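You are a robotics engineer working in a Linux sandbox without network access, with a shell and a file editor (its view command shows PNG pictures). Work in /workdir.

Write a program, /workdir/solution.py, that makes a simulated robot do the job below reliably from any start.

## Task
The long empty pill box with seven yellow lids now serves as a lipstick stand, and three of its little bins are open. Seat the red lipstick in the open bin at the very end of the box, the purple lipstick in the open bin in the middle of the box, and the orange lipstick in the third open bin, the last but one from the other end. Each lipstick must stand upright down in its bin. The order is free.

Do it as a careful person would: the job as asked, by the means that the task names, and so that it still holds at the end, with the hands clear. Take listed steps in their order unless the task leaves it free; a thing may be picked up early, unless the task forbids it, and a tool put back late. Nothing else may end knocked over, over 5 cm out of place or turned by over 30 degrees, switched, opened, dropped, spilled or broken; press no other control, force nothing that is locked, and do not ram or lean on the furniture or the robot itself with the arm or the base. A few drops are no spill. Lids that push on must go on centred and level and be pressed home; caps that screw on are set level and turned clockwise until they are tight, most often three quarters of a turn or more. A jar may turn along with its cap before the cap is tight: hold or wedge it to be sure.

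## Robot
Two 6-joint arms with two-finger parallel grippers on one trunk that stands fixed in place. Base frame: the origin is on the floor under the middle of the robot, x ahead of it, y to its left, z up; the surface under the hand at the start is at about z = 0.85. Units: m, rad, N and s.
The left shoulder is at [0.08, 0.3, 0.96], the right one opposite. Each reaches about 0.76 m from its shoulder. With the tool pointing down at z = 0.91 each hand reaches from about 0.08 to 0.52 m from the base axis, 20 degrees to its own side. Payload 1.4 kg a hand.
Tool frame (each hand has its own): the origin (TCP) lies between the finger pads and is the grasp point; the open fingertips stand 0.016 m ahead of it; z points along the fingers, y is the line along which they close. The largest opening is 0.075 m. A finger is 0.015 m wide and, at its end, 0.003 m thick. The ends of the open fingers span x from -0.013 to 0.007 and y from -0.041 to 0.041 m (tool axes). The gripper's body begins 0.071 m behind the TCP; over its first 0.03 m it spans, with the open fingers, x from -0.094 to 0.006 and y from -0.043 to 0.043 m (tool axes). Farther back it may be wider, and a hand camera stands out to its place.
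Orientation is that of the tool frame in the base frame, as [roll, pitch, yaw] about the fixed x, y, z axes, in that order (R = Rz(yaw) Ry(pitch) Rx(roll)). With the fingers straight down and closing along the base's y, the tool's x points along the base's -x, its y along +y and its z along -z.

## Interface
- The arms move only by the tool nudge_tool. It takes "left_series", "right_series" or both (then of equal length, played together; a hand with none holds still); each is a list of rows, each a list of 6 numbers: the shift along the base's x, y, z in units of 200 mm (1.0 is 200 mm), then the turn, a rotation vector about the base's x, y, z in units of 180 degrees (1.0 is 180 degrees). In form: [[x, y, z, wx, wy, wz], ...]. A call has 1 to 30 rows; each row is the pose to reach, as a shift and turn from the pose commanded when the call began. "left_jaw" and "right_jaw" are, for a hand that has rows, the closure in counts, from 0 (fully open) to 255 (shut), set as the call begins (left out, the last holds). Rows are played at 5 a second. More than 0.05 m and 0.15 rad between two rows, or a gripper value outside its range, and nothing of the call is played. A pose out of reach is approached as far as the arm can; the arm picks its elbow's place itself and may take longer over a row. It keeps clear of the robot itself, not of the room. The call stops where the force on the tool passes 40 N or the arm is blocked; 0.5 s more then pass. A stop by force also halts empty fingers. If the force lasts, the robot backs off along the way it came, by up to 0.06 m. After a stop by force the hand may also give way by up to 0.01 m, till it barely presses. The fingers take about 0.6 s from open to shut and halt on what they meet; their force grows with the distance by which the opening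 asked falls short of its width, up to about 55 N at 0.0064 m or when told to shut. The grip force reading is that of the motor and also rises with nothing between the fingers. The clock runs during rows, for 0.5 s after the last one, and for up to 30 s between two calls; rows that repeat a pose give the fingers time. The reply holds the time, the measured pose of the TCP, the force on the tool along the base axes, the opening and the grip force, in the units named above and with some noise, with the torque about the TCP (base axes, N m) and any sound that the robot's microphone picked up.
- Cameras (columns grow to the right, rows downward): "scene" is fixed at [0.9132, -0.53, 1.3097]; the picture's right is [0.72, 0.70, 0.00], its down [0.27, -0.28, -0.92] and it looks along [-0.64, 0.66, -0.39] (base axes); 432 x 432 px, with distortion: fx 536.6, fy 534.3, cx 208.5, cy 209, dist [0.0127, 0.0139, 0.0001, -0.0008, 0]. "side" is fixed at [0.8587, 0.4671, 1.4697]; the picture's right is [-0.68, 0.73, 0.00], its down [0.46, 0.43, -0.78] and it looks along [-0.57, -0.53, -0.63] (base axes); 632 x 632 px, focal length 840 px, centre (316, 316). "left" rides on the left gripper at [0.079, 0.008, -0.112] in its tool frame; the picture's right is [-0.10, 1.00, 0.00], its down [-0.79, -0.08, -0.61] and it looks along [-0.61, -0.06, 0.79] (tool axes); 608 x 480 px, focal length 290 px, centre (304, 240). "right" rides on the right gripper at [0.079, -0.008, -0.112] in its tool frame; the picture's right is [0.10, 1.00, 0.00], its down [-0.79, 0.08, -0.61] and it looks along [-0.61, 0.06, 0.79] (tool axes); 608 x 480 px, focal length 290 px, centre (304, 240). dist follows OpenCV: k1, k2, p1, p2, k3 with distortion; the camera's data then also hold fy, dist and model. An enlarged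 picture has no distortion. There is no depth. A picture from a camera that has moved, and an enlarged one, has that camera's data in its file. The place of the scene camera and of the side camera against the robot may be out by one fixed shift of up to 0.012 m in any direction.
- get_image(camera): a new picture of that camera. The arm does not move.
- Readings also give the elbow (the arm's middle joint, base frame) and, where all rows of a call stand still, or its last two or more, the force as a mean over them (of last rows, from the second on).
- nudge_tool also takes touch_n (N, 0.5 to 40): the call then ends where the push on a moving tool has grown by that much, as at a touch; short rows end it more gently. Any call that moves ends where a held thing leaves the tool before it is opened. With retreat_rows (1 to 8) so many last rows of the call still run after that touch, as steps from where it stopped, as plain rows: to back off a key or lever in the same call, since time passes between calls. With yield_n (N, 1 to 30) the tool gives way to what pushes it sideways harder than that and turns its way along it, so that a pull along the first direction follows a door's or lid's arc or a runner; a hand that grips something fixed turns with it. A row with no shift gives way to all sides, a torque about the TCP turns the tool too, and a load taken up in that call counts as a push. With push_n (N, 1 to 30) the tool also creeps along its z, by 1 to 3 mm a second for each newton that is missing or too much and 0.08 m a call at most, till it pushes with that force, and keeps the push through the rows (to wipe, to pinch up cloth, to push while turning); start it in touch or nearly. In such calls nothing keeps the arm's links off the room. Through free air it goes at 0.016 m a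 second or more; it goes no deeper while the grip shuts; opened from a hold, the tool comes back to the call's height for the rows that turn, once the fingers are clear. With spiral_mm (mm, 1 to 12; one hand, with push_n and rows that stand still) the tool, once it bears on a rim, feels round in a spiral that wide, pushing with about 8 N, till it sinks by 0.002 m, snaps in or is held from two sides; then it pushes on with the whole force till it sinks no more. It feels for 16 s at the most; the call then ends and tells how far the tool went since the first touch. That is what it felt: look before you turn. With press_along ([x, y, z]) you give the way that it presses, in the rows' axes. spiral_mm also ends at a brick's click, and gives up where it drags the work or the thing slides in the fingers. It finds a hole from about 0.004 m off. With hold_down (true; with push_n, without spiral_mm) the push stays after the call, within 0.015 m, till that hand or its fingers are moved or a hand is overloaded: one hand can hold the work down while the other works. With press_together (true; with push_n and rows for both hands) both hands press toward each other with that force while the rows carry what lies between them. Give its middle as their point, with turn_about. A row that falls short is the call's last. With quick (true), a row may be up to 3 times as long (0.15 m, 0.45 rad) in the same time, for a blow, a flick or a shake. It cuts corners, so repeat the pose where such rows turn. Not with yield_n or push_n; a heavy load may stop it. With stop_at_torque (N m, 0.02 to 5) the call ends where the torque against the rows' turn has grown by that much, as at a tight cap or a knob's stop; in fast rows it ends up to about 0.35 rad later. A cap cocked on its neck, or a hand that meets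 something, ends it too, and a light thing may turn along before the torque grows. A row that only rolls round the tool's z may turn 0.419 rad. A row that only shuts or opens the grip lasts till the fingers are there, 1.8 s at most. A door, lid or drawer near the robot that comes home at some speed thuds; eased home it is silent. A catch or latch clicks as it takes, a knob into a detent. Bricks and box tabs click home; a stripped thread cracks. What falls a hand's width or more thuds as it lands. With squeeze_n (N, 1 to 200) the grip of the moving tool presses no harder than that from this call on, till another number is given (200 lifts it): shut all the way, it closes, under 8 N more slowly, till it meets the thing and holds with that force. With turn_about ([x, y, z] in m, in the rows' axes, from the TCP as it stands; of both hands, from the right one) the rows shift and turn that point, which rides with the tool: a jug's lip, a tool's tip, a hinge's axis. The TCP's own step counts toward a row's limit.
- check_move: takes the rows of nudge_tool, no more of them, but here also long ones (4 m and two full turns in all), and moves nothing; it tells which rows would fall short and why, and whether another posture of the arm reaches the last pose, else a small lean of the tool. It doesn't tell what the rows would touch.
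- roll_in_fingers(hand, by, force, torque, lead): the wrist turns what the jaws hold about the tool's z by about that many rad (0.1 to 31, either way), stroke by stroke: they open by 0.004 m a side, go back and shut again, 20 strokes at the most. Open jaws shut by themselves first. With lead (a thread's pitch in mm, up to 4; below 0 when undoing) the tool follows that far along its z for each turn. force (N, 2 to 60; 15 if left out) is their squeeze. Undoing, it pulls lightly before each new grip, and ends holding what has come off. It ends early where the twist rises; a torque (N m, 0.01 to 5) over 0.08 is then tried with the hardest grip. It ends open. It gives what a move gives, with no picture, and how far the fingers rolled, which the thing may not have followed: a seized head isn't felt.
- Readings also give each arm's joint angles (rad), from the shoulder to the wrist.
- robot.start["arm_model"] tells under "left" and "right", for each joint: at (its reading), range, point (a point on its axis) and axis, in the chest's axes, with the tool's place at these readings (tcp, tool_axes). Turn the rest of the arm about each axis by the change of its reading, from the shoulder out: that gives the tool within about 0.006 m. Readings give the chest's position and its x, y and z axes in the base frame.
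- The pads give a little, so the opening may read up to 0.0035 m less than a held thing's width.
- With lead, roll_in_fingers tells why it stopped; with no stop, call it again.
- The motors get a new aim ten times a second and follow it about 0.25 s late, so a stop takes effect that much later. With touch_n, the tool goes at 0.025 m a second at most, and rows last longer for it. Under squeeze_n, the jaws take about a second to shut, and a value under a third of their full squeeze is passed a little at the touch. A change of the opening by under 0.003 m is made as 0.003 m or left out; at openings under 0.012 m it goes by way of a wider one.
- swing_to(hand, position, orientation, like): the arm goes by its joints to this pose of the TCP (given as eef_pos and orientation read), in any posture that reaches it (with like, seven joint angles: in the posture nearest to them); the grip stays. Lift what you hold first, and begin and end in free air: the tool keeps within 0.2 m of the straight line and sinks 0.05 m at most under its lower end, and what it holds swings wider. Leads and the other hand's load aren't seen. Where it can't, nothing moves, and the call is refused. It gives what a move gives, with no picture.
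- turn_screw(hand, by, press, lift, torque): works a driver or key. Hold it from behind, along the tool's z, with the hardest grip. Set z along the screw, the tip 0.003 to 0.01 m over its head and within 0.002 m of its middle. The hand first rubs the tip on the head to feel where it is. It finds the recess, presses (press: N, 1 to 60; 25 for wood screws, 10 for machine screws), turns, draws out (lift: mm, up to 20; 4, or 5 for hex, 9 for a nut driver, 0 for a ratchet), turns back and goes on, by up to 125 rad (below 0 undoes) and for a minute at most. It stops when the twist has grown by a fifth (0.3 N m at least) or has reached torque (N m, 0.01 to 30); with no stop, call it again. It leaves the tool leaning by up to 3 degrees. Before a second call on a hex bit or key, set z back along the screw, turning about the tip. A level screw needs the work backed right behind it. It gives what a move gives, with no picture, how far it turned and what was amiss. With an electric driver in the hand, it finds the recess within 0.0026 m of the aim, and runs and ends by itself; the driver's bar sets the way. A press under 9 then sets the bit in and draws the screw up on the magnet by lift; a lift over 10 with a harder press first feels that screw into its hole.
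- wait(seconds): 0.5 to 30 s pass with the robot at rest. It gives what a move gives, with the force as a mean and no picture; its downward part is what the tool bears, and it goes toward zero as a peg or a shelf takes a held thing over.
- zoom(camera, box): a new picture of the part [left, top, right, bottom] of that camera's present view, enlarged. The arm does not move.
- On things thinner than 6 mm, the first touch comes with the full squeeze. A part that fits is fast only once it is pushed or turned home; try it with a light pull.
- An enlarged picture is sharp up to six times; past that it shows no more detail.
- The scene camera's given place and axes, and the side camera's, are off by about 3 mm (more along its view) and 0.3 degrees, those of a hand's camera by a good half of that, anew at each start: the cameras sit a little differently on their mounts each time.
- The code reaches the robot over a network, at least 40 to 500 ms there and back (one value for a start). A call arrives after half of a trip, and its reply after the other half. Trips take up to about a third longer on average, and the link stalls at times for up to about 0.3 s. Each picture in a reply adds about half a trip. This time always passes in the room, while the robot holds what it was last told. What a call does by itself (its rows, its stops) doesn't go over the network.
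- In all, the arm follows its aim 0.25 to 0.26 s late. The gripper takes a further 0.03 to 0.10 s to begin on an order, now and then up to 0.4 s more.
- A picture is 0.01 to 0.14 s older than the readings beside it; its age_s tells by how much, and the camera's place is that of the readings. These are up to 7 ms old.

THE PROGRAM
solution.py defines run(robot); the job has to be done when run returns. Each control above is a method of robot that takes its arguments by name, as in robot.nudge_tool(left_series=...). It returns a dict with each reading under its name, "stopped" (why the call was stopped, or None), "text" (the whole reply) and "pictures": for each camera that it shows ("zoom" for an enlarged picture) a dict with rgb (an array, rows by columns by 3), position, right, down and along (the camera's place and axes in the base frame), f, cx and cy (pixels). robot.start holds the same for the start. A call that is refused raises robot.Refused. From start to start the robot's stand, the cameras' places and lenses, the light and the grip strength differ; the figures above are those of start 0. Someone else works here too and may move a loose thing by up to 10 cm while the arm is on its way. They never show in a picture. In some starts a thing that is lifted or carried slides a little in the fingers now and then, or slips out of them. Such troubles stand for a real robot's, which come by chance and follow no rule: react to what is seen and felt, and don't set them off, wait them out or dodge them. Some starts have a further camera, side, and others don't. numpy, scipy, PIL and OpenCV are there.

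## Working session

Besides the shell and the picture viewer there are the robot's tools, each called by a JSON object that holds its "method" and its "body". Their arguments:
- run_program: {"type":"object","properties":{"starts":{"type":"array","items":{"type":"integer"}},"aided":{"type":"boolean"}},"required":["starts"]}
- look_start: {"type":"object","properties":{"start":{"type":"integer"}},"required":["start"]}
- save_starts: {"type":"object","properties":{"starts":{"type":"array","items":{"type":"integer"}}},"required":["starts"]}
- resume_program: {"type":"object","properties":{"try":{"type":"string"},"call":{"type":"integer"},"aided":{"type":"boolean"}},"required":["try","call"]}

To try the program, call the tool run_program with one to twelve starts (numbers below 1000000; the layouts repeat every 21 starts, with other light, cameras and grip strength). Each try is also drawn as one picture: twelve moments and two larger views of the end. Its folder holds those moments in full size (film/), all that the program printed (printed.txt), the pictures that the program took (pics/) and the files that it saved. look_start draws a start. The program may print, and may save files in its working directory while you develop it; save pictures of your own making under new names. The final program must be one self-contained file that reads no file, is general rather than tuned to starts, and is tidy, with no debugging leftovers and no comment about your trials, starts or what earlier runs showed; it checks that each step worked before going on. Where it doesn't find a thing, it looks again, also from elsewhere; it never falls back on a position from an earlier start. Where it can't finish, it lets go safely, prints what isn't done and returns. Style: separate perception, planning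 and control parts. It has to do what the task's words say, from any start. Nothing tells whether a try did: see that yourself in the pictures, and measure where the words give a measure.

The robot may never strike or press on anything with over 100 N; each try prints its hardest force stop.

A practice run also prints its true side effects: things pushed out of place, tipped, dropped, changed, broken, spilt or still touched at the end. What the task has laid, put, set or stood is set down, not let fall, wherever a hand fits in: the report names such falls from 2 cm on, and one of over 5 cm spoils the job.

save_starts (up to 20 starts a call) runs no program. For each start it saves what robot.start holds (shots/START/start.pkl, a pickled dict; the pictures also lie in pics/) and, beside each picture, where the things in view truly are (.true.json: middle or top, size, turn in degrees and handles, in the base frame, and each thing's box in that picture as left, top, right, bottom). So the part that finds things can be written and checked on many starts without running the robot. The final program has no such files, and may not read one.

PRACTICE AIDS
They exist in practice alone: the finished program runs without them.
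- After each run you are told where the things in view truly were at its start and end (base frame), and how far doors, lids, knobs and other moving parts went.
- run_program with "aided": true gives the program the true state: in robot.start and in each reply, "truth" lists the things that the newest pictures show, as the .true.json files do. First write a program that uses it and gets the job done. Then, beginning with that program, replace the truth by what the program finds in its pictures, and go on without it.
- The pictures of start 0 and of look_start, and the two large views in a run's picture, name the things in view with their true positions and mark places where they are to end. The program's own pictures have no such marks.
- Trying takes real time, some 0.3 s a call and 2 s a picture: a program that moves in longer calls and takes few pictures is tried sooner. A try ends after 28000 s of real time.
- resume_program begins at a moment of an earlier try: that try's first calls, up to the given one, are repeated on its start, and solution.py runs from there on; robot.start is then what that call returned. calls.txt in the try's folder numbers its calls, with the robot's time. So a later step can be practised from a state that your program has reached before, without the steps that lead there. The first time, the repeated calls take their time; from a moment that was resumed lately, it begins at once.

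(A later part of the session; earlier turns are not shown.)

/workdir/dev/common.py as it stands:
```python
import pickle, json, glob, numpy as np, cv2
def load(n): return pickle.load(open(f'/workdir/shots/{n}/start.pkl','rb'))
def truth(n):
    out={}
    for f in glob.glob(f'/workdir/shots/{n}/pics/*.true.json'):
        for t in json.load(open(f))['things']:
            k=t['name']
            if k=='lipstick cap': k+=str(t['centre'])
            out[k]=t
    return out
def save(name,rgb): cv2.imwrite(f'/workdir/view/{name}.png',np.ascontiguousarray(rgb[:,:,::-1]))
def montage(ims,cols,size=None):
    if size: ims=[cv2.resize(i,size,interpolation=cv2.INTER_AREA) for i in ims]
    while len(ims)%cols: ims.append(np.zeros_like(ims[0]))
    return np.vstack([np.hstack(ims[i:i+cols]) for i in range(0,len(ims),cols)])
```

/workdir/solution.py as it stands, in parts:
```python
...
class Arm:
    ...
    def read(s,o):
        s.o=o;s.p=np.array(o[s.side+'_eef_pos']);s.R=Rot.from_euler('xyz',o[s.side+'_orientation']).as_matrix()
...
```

{"method": "run_program", "body": {"starts": [5], "aided": true}}

```text
start 5: the program ran to its end; ended at 70 s after 65 calls; force stops 0; side effects: lipstick/cap is still touched; picture: runs/004_start5/film.png
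truly, at the start (base frame, m): red lipstick middle [0.48, 0.12, 0.882], turned -90.0 degrees; monday cell of the morning pill box top [0.58, 0.095, 0.853], turned -90.0 degrees; purple lipstick middle [0.48, 0.0, 0.882], turned -90.0 degrees; thursday cell of the morning pill box top [0.58, 0.0, 0.853], turned -90.0 degrees; orange lipstick middle [0.48, -0.12, 0.882], turned -90.0 degrees; saturday cell of the morning pill box top [0.58, -0.063, 0.853], turned -90.0 degrees; lipstick cap middle [0.48, 0.12, 0.899], turned -90.0 degrees; lipstick cap middle [0.48, -0.12, 0.899], turned -90.0 degrees; oils drawer middle [0.571, 0.314, 0.716], slid to 0.0 (shut 0.0, open 0.312); cuticle pusher middle [0.655, 0.298, 0.854], turned -86.0 degrees; sunday lid of the morning pill box middle [0.577, -0.095, 0.872], turned to -0.0 degrees (shut 0.0, open 115.0); rechargeable battery middle [0.672, -0.259, 0.857], turned 80.0 degrees; battery drawer middle [0.571, -0.164, 0.716], slid to 0.0 (shut 0.0, open 0.312); rechargeable battery middle [0.672, -0.199, 0.857], turned -82.0 degrees; monday lid of the morning pill box middle [0.611, 0.095, 0.892], turned to 115.0 degrees (shut 0.0, open 115.0); tuesday lid of the morning pill box middle [0.577, 0.064, 0.872], turned to -0.0 degrees (shut 0.0, open 115.0)
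truly, at the end (base frame, m): red lipstick middle [0.574, 0.091, 0.907], turned -79.0 degrees; monday cell of the morning pill box top [0.58, 0.095, 0.853], turned -90.0 degrees; purple lipstick middle [0.48, 0.0, 0.882], turned -90.0 degrees; thursday cell of the morning pill box top [0.58, 0.0, 0.853], turned -90.0 degrees; orange lipstick middle [0.48, -0.12, 0.882], turned -90.0 degrees; saturday cell of the morning pill box top [0.58, -0.063, 0.853], turned -90.0 degrees; lipstick cap middle [0.574, 0.092, 0.925], turned -79.0 degrees; monday lid of the morning pill box middle [0.611, 0.095, 0.892], turned to 115.0 degrees (shut 0.0, open 115.0); tuesday lid of the morning pill box middle [0.577, 0.064, 0.872], turned to -0.0 degrees (shut 0.0, open 115.0); wednesday lid of the morning pill box middle [0.577, 0.032, 0.872], turned to -0.0 degrees (shut 0.0, open 115.0); thursday lid of the morning pill box middle [0.611, 0.0, 0.892], turned to 115.0 degrees (shut 0.0, open 115.0); thermometer key middle [0.66, 0.046, 0.867], slid to -0.0 (shut 0.0, open 0.003); morning pill box middle [0.58, 0.0, 0.86], turned -90.0 degrees; lipstick cap middle [0.48, 0.0, 0.899], turned -90.0 degrees; probe thermometer middle [0.66, -0.025, 0.857], turned -90.0 degrees; friday lid of the morning pill box middle [0.577, -0.032, 0.872], turned to -0.0 degrees (shut 0.0, open 115.0)
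truly, parts that move: oils drawer slides from 0 (shut) to 312 (open) mm: 0 at the start, 0 to 0 on the way, 0 at the end; sunday lid of the morning pill box turns from 0 (shut) to 115 (open) degrees: -0 at the start, -0 to -0 on the way, -0 at the end; battery drawer slides from 0 (shut) to 312 (open) mm: 0 at the start, 0 to 0 on the way, 0 at the end; monday lid of the morning pill box turns from 0 (shut) to 115 (open) degrees: 115 at the start, 115 to 115 on the way, 115 at the end; tuesday lid of the morning pill box turns from 0 (shut) to 115 (open) degrees: -0 at the start, -0 to -0 on the way, -0 at the end; monday lid of the evening pill box turns from 0 (shut) to 115 (open) degrees: -0 at the start, -0 to -0 on the way, -0 at the end; wednesday lid of the morning pill box turns from 0 (shut) to 115 (open) degrees: -0 at the start, -0 to -0 on the way, -0 at the end; thursday lid of the morning pill box turns from 0 (shut) to 115 (open) degrees: 115 at the start, 115 to 115 on the way, 115 at the end
  -0.1 -0.3] F [-0.7, 0.1, -0.1] 0.0195 9.0 None []
46.2 dp [0. 1. 0.] p [0.5804 0.0986 0.9401] lag [ 0.9  1.8 -2.2] [ 0.1 -0.1 -0.2] F [1.0, -1.5, 0.9] 0.0195 9.1 None []
47.5 dp [ 0. -1.  0.] p [0.5804 0.0986 0.94  ] lag [ 0.9  0.8 -2.1] [ 0.  -0.1 -0.3] F [0.1, 0.2, 0.5] 0.0195 8.2 None []
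48.7 dp [ 0. -1.  0.] p [0.5803 0.0982 0.94  ] lag [ 1.   0.2 -2.1] [ 0.  -0.1 -0.3] F [-0.9, 0.7, 0.0] 0.0195 8.7 None []
49.9 dp [ 0. -2.  0.] p [0.5799 0.0973 0.9398] lag [ 1.4 -0.9 -1.9] [ 0.  -0.1 -0.2] F [-2.4, 0.8, 0.6] 0.0195 8.5 None []
51.0 dp [ 0. -2.  0.] p [0.5793 0.096  0.939 ] lag [ 2.  -1.6 -1.1] [-0.  -0.2 -0. ] F [-5.2, 2.4, -1.6] 0.0195 8.7 None []
52.2 dp [ 0. -2.  0.] p [0.5788 0.095  0.939 ] lag [ 2.5 -2.6 -1.1] [-0.  -0.2  0. ] F [-3.7, 1.8, -1.2] 0.0195 8.4 None []
53.4 dp [1. 0. 0.] p [0.5803 0.0948 0.9381] lag [ 2.  -2.4 -0.2] [-0.  -0.2  0. ] F [-4.2, 2.6, -0.1] 0.0195 8.6 None []
54.6 dp [2. 0. 0.] p [0.5826 0.094  0.9379] lag [ 1.7 -1.6 -0. ] [ 0.  -0.1  0. ] F [-5.4, 3.5, -0.3] 0.0195 8.5 None []
55.8 dp [2. 0. 0.] p [0.5842 0.0935 0.9388] lag [ 2.1 -1.1 -0.9] [ 0.1  0.  -0. ] F [-6.3, 3.6, -2.1] 0.0195 8.5 None []
57.0 dp [-2.  0.  0.] p [0.584  0.0933 0.939 ] lag [ 0.3 -0.9 -1.1] [ 0.1  0.  -0. ] F [1.4, 0.6, -0.2] 0.0195 8.9 None []
58.2 dp [-2.  0.  0.] p [0.5815 0.094  0.9353] lag [ 0.8 -1.6  2.6] [-0.2 -0.4 -0.1] F [2.7, -1.3, 1.0] 0.0195 8.9 None []
59.5 dp [-2.  0.  0.] p [0.5798 0.0943 0.9322] lag [ 0.5 -1.9  5.7] [-0.3 -0.8  0.1] F [3.9, -1.0, 0.1] 0.0195 8.6 None []
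60.7 dp [-2.  0.  0.] p [0.5784 0.0944 0.93  ] lag [-0.1 -2.   7.9] [-0.4 -1.   0.1] F [5.2, -0.7, 0.5] 0.0195 9.1 None []
61.9 dp [0. 0. 2.] p [0.5781 0.0937 0.9304] lag [ 0.2 -1.3  9.5] [-0.4 -1.   0.1] F [4.3, -1.0, -0.3] 0.0195 8.6 None []
63.1 dp [0. 0. 2.] p [0.5777 0.0933 0.9309] lag [ 0.6 -0.9 11. ] [-0.4 -1.   0.1] F [1.7, -0.6, -1.7] 0.0195 8.8 None []
64.3 dp [0. 0. 2.] p [0.5772 0.0933 0.9316] lag [ 1.1 -0.9 12.3] [-0.4 -1.   0.1] F [2.5, -0.6, -2.8] 0.0195 8.3 None []
65.5 dp [ 0.  0. -2.] p [0.5773 0.0933 0.9317] lag [ 1.  -0.9 10.2] [-0.4 -1.   0.1] F [1.1, -0.9, -1.1] 0.0195 8.4 None []
66.7 dp [ 0.  0. -2.] p [0.5772 0.0932 0.9317] lag [ 1.1 -0.8  8.2] [-0.4 -1.   0.1] F [1.6, -0.9, -1.2] 0.0195 8.4 None []
67.9 dp [ 0.  0. -2.] p [0.5772 0.0933 0.9314] lag [ 1.1 -0.9  6.5] [-0.4 -1.   0.1] F [5.3, -1.0, 0.9] 0.0195 8.7 None []
69.1 dp [ 0.  0. -2.] p [0.5771 0.0939 0.9299] lag [ 1.2 -1.5  6. ] [-0.4 -0.9  0.1] F [3.9, -1.5, 0.1] 0.0195 8.4 None []
```

```bash
cd /workdir/runs/004_start5; ls . pics film | head -120 | tr '\n' ' '; cut -c1-200 printed.txt | head -62; head -20 calls.txt | cut -c1-200
```

```text
.: calls.txt film film.png pics printed.txt solution.py  film: 00_0s.png 01_6s.png 02_12s.png 03_18s.png 04_23s.png 05_29s.png 06_40s.png 07_46s.png 08_52s.png 09_58s.png 10_69s.png 11_70s.png  pics: 000_left.json 000_left.png 000_right.json 000_right.png 000_scene.json 000_scene.png 000_side.json 000_side.png 001_zoom.json 001_zoom.png 002_zoom.json 002_zoom.png 003_zoom.json 003_zoom.png 004_zoom.json 004_zoom.png 005_zoom.json 005_zoom.png 006_zoom.json 006_zoom.png 007_zoom.json 007_zoom.png 008_zoom.json 008_zoom.png 015_left.json 015_left.png 016_scene.json 016_scene.png 017_side.json 017_side.png 021_left.json 021_left.png 022_zoom.json 022_zoom.png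 027_left.json 027_left.png 028_zoom.json 028_zoom.png 030_zoom.json 030_zoom.png 033_left.json 033_left.png 034_zoom.json 034_zoom.png 035_zoom.json 035_zoom.png 038_left.json 038_left.png 039_zoom.json 039_zoom.png 041_zoom.json 041_zoom.png 046_left.json 046_left.png 047_zoom.json 047_zoom.png 048_zoom.json 048_zoom.png 076_left.json 076_left.png 6.0 dp [  0.   0. 120.] p [0.3943 0.3027 1.0038] lag [ 2.1 -0.1  1.5] [ 0.1 -0.5 -0.1] F [-3.1, 0.5, -3.1] 0.0749 0.2 None []
9.0 dp [  17.2 -164.3  -25.4] p [0.4137 0.1388 0.9794] lag [-0.1 -0.5  0.5] [ 0.1 -0.5  0. ] F [4.1, -0.7, 1.8] 0.0749 0.0 None []
10.2 dp [-2.2 -0.4 -1. ] p [0.4114 0.1385 0.9778] lag [-0.  -0.7  1.1] [ 0.  -0.7  0.3] F [2.5, 0.9, 1.0] 0.0749 0.1 None []
11.4 dp [ 0.1 -0.1  0.6] p [0.4114 0.1385 0.9778] lag [ 0.1 -0.8  1.7] [ 0.  -0.8  0.5] F [3.3, -0.6, 0.6] 0.0749 0.1 None []
time: 11.4
left_eef_pos: [0.4114, 0.1385, 0.9778]
left_orientation: [-3.141, 0.906, 2.877]
left_force: [3.3, -0.6, 0.6]
left_wrist_torque: [0.01, 0.06, -0.05]
left_opening: 0.0749
left_grasp_force: 0.1
left_joint angles: [0.492, -0.143, 0.0, 2.192, 0.199, 1.749, 0.141]
left_elbow: [0.0449, 0.308, 1.2211]
right_eef_pos: [0.398, -0.3025, 0.8845]
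right_orientation: [-3.138, 0.005, 3.142]
right_force: [-0.2, 0.2, -0.4]
right_wrist_torque: [-0.01, -0.02, -0.01]
right_opening: 0.0749
right_grasp_force: 0.1
right_joint angles: [-0.005, 0.466, 0.0, 1.63, 1.04, 1.574, -0.005]
right_elbow: [0.1991, -0.3009, 1.1959]
left joints allow a turn about the tool's z of: [2.269, -1.92]
chest position: [-0.0, -0.0002, 0.9601]
chest axes: [[1.0, 0.0, 0.0], [0.0, 1.0, 0.0], [0.0, 0.0, 1.0]]
14.3 dp [ 30.5  -8.3 -44. ] p [0.4406 0.1281 0.9394] lag [ 1.4  1.3 -3.9] [0.2 0.4 0. ] F [-2.5, 0.6, 1.2] 0.0749 0.0 None []
15.5 dp [ 1.3  2.1 -5.6] p [0.4409 0.1309 0.9308] lag [ 2.5  0.6 -0.9] [ 0.1  0.  -0.1] F [-3.3, 0.5, -0.3] 0.0749 0.1 None []
16.8 dp [ 1.  -0.7  3. ] p [0.4421 0.1294 0.933 ] lag [ 2.3  1.4 -0.1] [ 0.1 -0.2  0.1] F [1.1, -0.4, 0.9] 0.0749 0.0 None []
(480, 608, 3)
19.6 dp [ 37.9  -9.4 -30. ] p [0.4781 0.1218 0.9015] lag [ 4.2 -0.4  1.4] [ 0.  -0.5 -0.1] F [-4.3, 0.6, 0.5] 0.0749 0.0 None []
20.9 dp [ 1.9 -1.8  1.5] p [0.482  0.1194 0.9043] lag [2.2 0.2 0.1] [-0.  -0.1 -0.1] F [-6.9, 2.9, -0.7] 0.0749 0.1 None []
22.1 dp [-2.   0.6 -1.3] p [0.4815 0.1198 0.9039] lag [ 0.7  0.4 -0.8] [-0.1  0.1 -0.1] F [-1.6, 1.0, 1.9] 0.0749 0.0 None []
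29.4 dp [0. 0. 0.] p [0.4817 0.1192 0.9042] lag [ 0.5  1.  -1.1] [-0.1  0.3 -0. ] F [-0.9, -0.1, 0.6] 0.0195 8.2 None []
32.7 dp [-1.7  0.8 43.8] p [0.4783 0.1209 0.9377] lag [2.2 0.1 9.2] [-0.6 -0.8  0.1] F [0.3, -0.1, -2.3] 0.0195 8.7 None []
34.1 dp [ 1.7 -0.9 10.3] p [0.4801 0.1204 0.9471] lag [ 2.1 -0.3 10.1] [-0.7 -1.2  0.3] F [-0.5, -0.6, -1.4] 0.0195 8.6 None []
37.7 dp [ 99.9 -25.4  -4.1] p [0.5803 0.0937 0.9548] lag [ 1.8  1.  -1.7] [-0.1 -0.1 -0.1] F [-1.3, -0.8, 0.4] 0.0195 8.7 None []
38.9 dp [ -0.3   1.3 -11.8] p [0.5805 0.0946 0.9464] lag [ 1.3  1.4 -5.1] [ 0.2  0.3 -0.2] F [-1.1, 0.3, 1.5] 0.0195 8.4 None []
40.1 dp [-0.5  0.4 -3.4] p [0.5793 0.0952 0.9409] lag [ 2.   1.2 -3. ] [ 0.   0.1 -0.2] F [2.4, -1.1, 2.0] 0.0195 8.9 None []
42.7 dp [0. 1. 0.] p [0.58   0.0969 0.9406] lag [ 1.3  0.5 -2.7] [ 0.   0.1 -0.3] F [-1.0, 0.1, 1.5] 0.0195 8.4 None []
43.9 dp [0. 1. 0.] p [0.5802 0.0974 0.9405] lag [ 1.1  1.  -2.6] [ 0.  -0.1 -0.3] F [-1.4, -0.2, 0.8] 0.0195 9.0 None []
45.0 dp [0. 1. 0.] p [0.58   0.0977 0.9405] lag [ 1.3  1.7 -2.6] [ 0.  -0.1 -0.3] F [-0.7, 0.1, -0.1] 0.0195 9.0 None []
46.2 dp [0. 1. 0.] p [0.5804 0.0986 0.9401] lag [ 0.9  1.8 -2.2] [ 0.1 -0.1 -0.2] F [1.0, -1.5, 0.9] 0.0195 9.1 None []
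47.5 dp [ 0. -1.  0.] p [0.5804 0.0986 0.94  ] lag [ 0.9  0.8 -2.1] [ 0.  -0.1 -0.3] F [0.1, 0.2, 0.5] 0.0195 8.2 None []
48.7 dp [ 0. -1.  0.] p [0.5803 0.0982 0.94  ] lag [ 1.   0.2 -2.1] [ 0.  -0.1 -0.3] F [-0.9, 0.7, 0.0] 0.0195 8.7 None []
49.9 dp [ 0. -2.  0.] p [0.5799 0.0973 0.9398] lag [ 1.4 -0.9 -1.9] [ 0.  -0.1 -0.2] F [-2.4, 0.8, 0.6] 0.0195 8.5 None []
51.0 dp [ 0. -2.  0.] p [0.5793 0.096  0.939 ] lag [ 2.  -1.6 -1.1] [-0.  -0.2 -0. ] F [-5.2, 2.4, -1.6] 0.0195 8.7 None []
52.2 dp [ 0. -2.  0.] p [0.5788 0.095  0.939 ] lag [ 2.5 -2.6 -1.1] [-0.  -0.2  0. ] F [-3.7, 1.8, -1.2] 0.0195 8.4 None []
53.4 dp [1. 0. 0.] p [0.5803 0.0948 0.9381] lag [ 2.  -2.4 -0.2] [-0.  -0.2  0. ] F [-4.2, 2.6, -0.1] 0.0195 8.6 None []
54.6 dp [2. 0. 0.] p [0.5826 0.094  0.9379] lag [ 1.7 -1.6 -0. ] [ 0.  -0.1  0. ] F [-5.4, 3.5, -0.3] 0.0195 8.5 None []
55.8 dp [2. 0. 0.] p [0.5842 0.0935 0.9388] lag [ 2.1 -1.1 -0.9] [ 0.1  0.  -0. ] F [-6.3, 3.6, -2.1] 0.0195 8.5 None []
57.0 dp [-2.  0.  0.] p [0.584  0.0933 0.939 ] lag [ 0.3 -0.9 -1.1] [ 0.1  0.  -0. ] F [1.4, 0.6, -0.2] 0.0195 8.9 None []
58.2 dp [-2.  0.  0.] p [0.5815 0.094  0.9353] lag [ 0.8 -1.6  2.6] [-0.2 -0.4 -0.1] F [2.7, -1.3, 1.0] 0.0195 8.9 None []
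59.5 dp [-2.  0.  0.] p [0.5798 0.0943 0.9322] lag [ 0.5 -1.9  5.7] [-0.3 -0.8  0.1] F [3.9, -1.0, 0.1] 0.0195 8.6 None []
60.7 dp [-2.  0.  0.] p [0.5784 0.0944 0.93  ] lag [-0.1 -2.   7.9] [-0.4 -1.   0.1] F [5.2, -0.7, 0.5] 0.0195 9.1 None []
61.9 dp [0. 0. 2.] p [0.5781 0.0937 0.9304] lag [ 0.2 -1.3  9.5] [-0.4 -1.   0.1] F [4.3, -1.0, -0.3] 0.0195 8.6 None []
63.1 dp [0. 0. 2.] p [0.5777 0.0933 0.9309] lag [ 0.6 -0.9 11. ] [-0.4 -1.   0.1] F [1.7, -0.6, -1.7] 0.0195 8.8 None []
64.3 dp [0. 0. 2.] p [0.5772 0.0933 0.9316] lag [ 1.1 -0.9 12.3] [-0.4 -1.   0.1] F [2.5, -0.6, -2.8] 0.0195 8.3 None []
65.5 dp [ 0.  0. -2.] p [0.5773 0.0933 0.9317] lag [ 1.  -0.9 10.2] [-0.4 -1.   0.1] F [1.1, -0.9, -1.1] 0.0195 8.4 None []
66.7 dp [ 0.  0. -2.] p [0.5772 0.0932 0.9317] lag [ 1.1 -0.8  8.2] [-0.4 -1.   0.1] F [1.6, -0.9, -1.2] 0.0195 8.4 None []
67.9 dp [ 0.  0. -2.] p [0.5772 0.0933 0.9314] lag [ 1.1 -0.9  6.5] [-0.4 -1.   0.1] F [5.3, -1.0, 0.9] 0.0195 8.7 None []
69.1 dp [ 0.  0. -2.] p [0.5771 0.0939 0.9299] lag [ 1.2 -1.5  6. ] [-0.4 -0.9  0.1] F [3.9, -1.5, 0.1] 0.0195 8.4 None []
1 0.2 s zoom
2 0.6 s zoom
3 1.1 s zoom
4 1.5 s zoom
5 2.0 s zoom
6 2.5 s zoom
7 2.9 s zoom
8 3.5 s zoom
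9 6.0 s nudge_tool
10 9.0 s nudge_tool
11 10.2 s nudge_tool
12 11.4 s nudge_tool
13 11.8 s get_image
14 12.2 s get_image
15 12.6 s get_image
16 14.3 s nudge_tool
17 15.5 s nudge_tool
18 16.8 s nudge_tool
19 17.1 s get_image
20 17.5 s zoom
```

View /workdir/runs/004_start5/film.png

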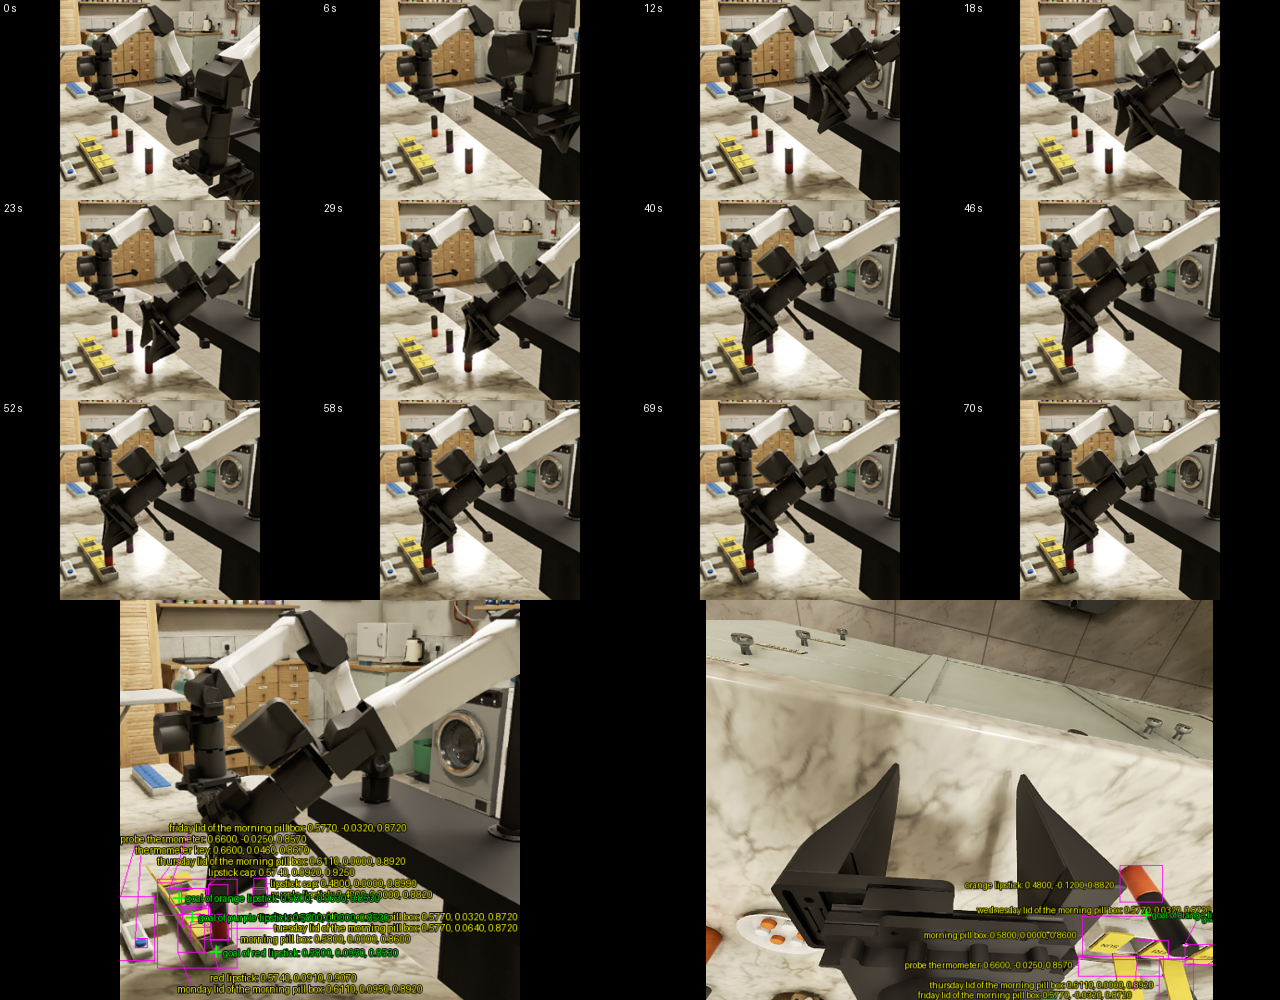

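```bash
cd /workdir/dev; cat >> common.py <<'E'
def pic(run,name):
    d=json.load(open(f'/workdir/runs/{run}/pics/{name}.json'))
    d={k:(np.array(v) if isinstance(v,list) else v) for k,v in d.items()}
    d['rgb']=cv2.imread(f'/workdir/runs/{run}/pics/{name}.png')[:,:,::-1].copy()
    return d
E
python3 -c "
from common import *
r='004_start5'
save('a',montage([pic(r,n)['rgb'][::-1,::-1] for n in ['015_left','021_left','022_zoom','027_left','033_left','038_left','046_left','076_left']],3,(608,480)))
save('b',montage([pic(r,n)['rgb'] for n in ['001_zoom','002_zoom','003_zoom','004_zoom','006_zoom','007_zoom']],3,(632,632)))
"
```

```text
(no output)
```

View /workdir/view/a.png

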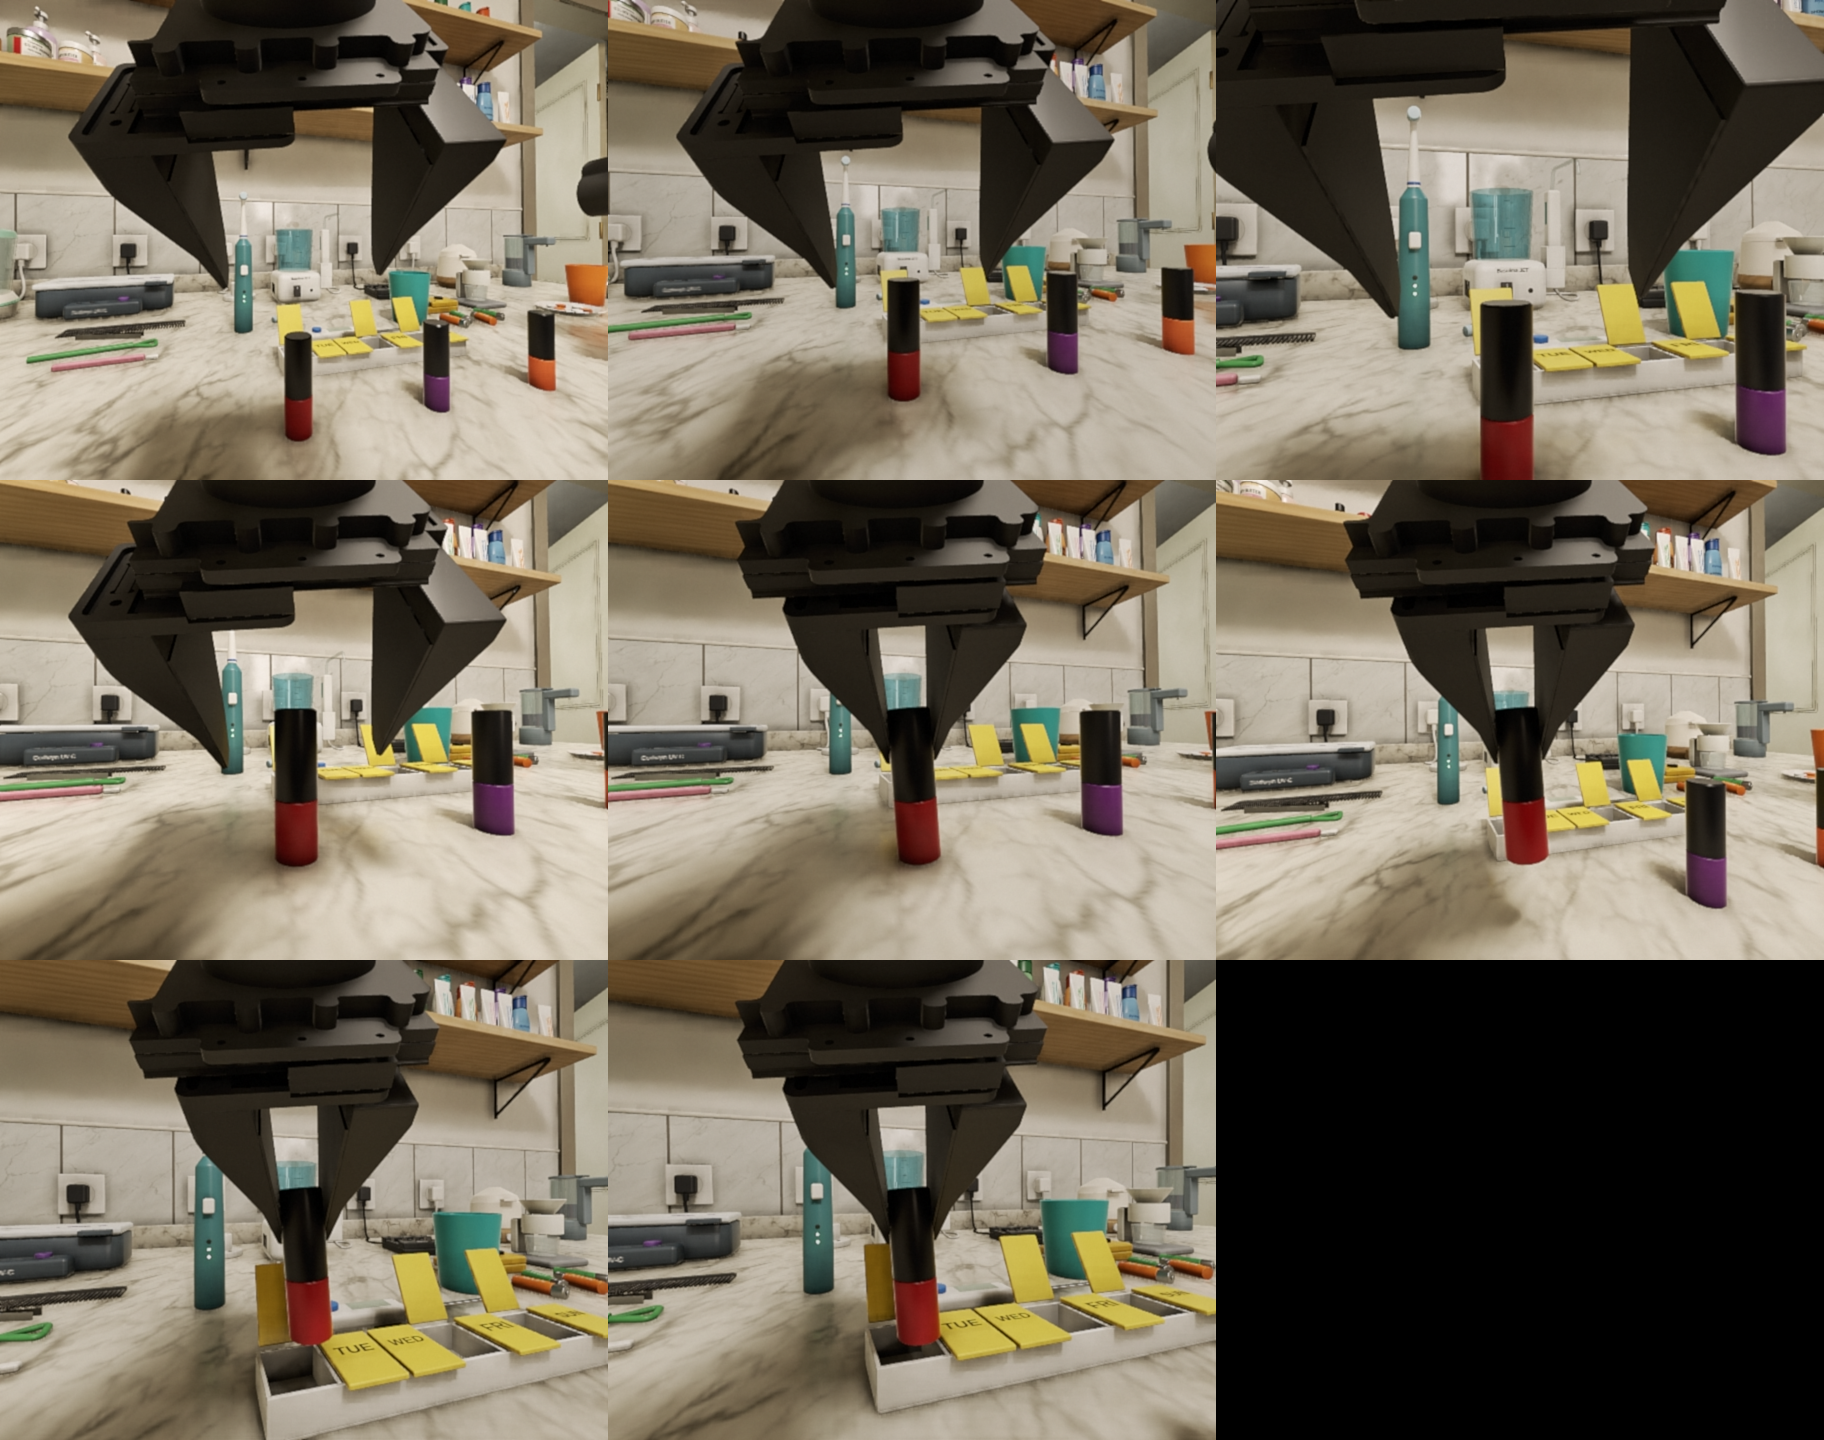

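View /workdir/view/b.png

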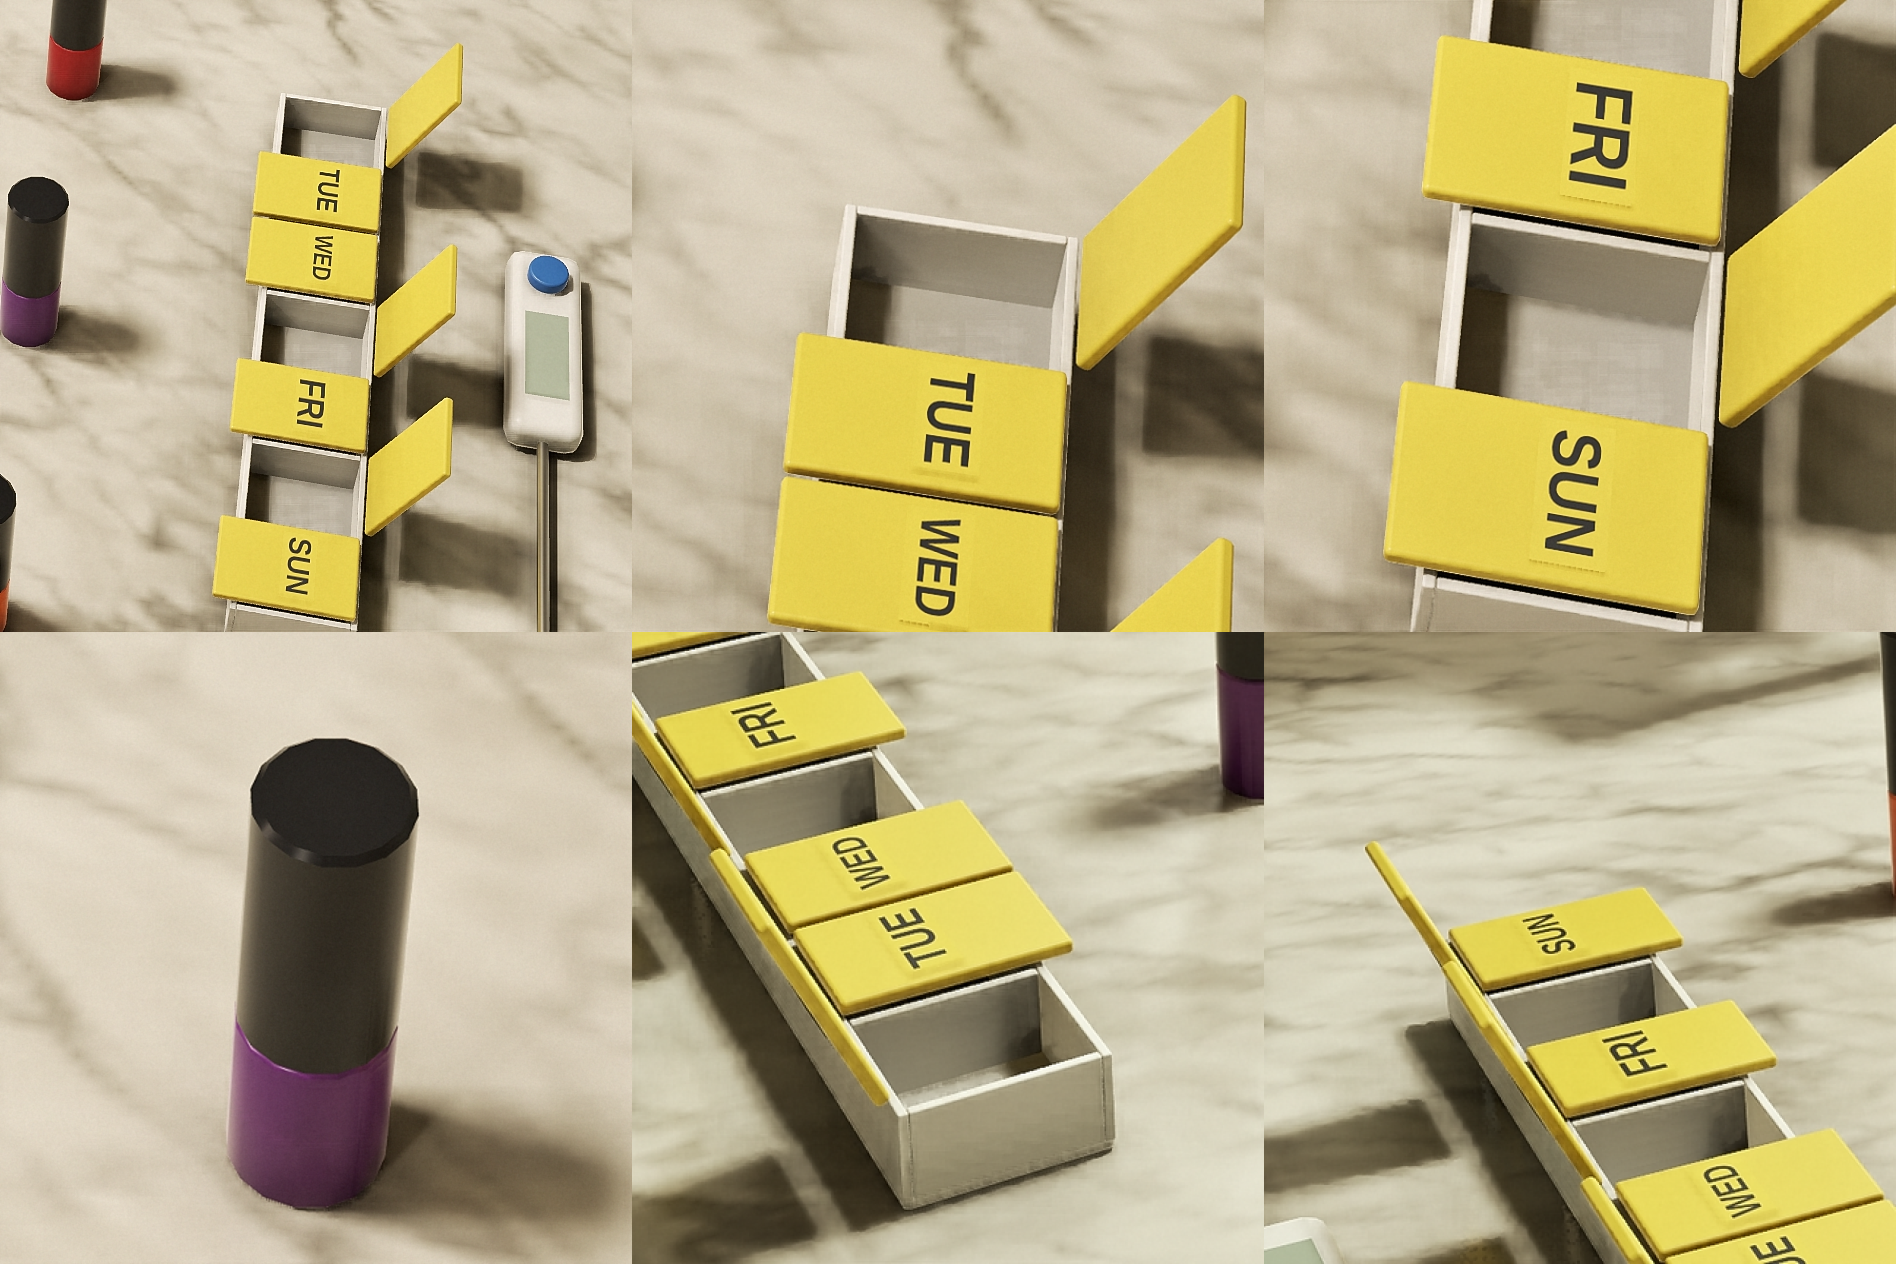

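```bash
cd /workdir/dev; cat > col.py <<'E'
from common import *
import collections
D=collections.defaultdict(list)
for n in range(40):
    s=load(n)
    for cam in ('scene','side'):
        rgb=s['pictures'][cam]['rgb']
        for t in json.load(open(f'/workdir/shots/{n}/pics/000_{cam}.true.json'))['things']:
            if 'box' not in t: continue
            k=t['name']
            if 'lid of the morning' in k:
                if t['now']>5: continue
                k='lid'
            elif 'lipstick' not in k and 'battery' not in k: continue
            l,tp,r,b=t['box'];w=r-l;h=b-tp
            if w<6 or h<6: continue
            if k=='lid':
                px=rgb[tp:b,l:r].reshape(-1,3).astype(float);y=np.minimum(px[:,0],px[:,1])-px[:,2];px=px[y>=np.percentile(y,70)]
            else: px=rgb[tp+int(h*.45):b-int(h*.25),l+int(w*.3):r-int(w*.3)].reshape(-1,3)
            c=np.median(px,0);D[k].append(np.r_[c,cv2.cvtColor(np.float32(c/255)[None,None],cv2.COLOR_RGB2HSV)[0,0]])
for k,v in D.items():
    v=np.array(v)
    if 'orange' in k or 'red' in k: v[:,3]=(v[:,3]+180)%360-180
    print(k,len(v));print(np.round(np.percentile(v,[0,2,50,98,100],axis=0),2))
save('m',montage([load(n)['pictures']['left' if n%2 else 'right']['rgb'] for n in range(40)],8,(228,180)))
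E
python3 -c "
import numpy as np; np.set_printoptions(suppress=True,linewidth=150); exec(open('col.py').read())"
```

```text
red lipstick 80
[[ 73.5   17.    12.     0.58   0.62   0.29]
 [ 78.45  19.58  14.45   1.53   0.65   0.31]
 [104.75  27.75  23.25   3.27   0.77   0.41]
 [139.42  50.42  43.42   6.86   0.82   0.55]
 [156.    61.    53.     7.4    0.85   0.61]]
purple lipstick 80
[[ 42.    18.    31.   303.08   0.32   0.16]
 [ 45.53  22.37  37.48 304.74   0.38   0.18]
 [ 63.25  32.    52.   321.4    0.48   0.25]
 [ 90.31  55.42  82.71 337.96   0.57   0.35]
 [102.    64.    91.5  346.45   0.59   0.4 ]]
orange lipstick 80
[[111.    41.    17.    13.5    0.66   0.44]
 [119.38  46.16  20.87  13.85   0.7    0.47]
 [148.5   60.    29.75  15.03   0.8    0.58]
 [193.76  92.21  55.84  17.51   0.84   0.76]
 [210.   100.    57.5   17.83   0.85   0.82]]
lipstick cap 218
[[26.   23.   14.   27.27  0.15  0.1 ]
 [29.34 26.   17.67 29.27  0.21  0.12]
 [41.   35.   27.   36.    0.32  0.16]
 [65.66 59.32 48.32 48.72  0.51  0.26]
 [98.   85.5  70.   60.    0.53  0.38]]
lid 154
[[179.   155.    65.    44.4    0.32   0.7 ]
 [190.06 176.06  70.12  47.05   0.4    0.75]
 [235.   215.    94.    52.17   0.6    0.92]
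 [255.   248.   138.82  59.07   0.67   1.  ]
 [255.   255.   174.    62.4    0.67   1.  ]]
rechargeable battery 42
[[ 21.    17.    11.    17.14   0.13   0.08]
 [ 42.32  37.5   11.82  19.97   0.14   0.17]
 [158.5   90.    35.25  25.84   0.78   0.62]
 [216.34 143.35 103.52 114.81   0.89   0.85]
 [227.   149.5  115.   115.64   0.9    0.89]]
battery drawer 3
[[168.   167.   145.    46.29   0.1    0.66]
 [168.48 167.2  145.28  46.68   0.1    0.66]
 [180.   172.   152.    56.25   0.1    0.71]
 [184.8  183.52 165.44  56.82   0.19   0.72]
 [185.   184.   166.    56.84   0.19   0.73]]
```

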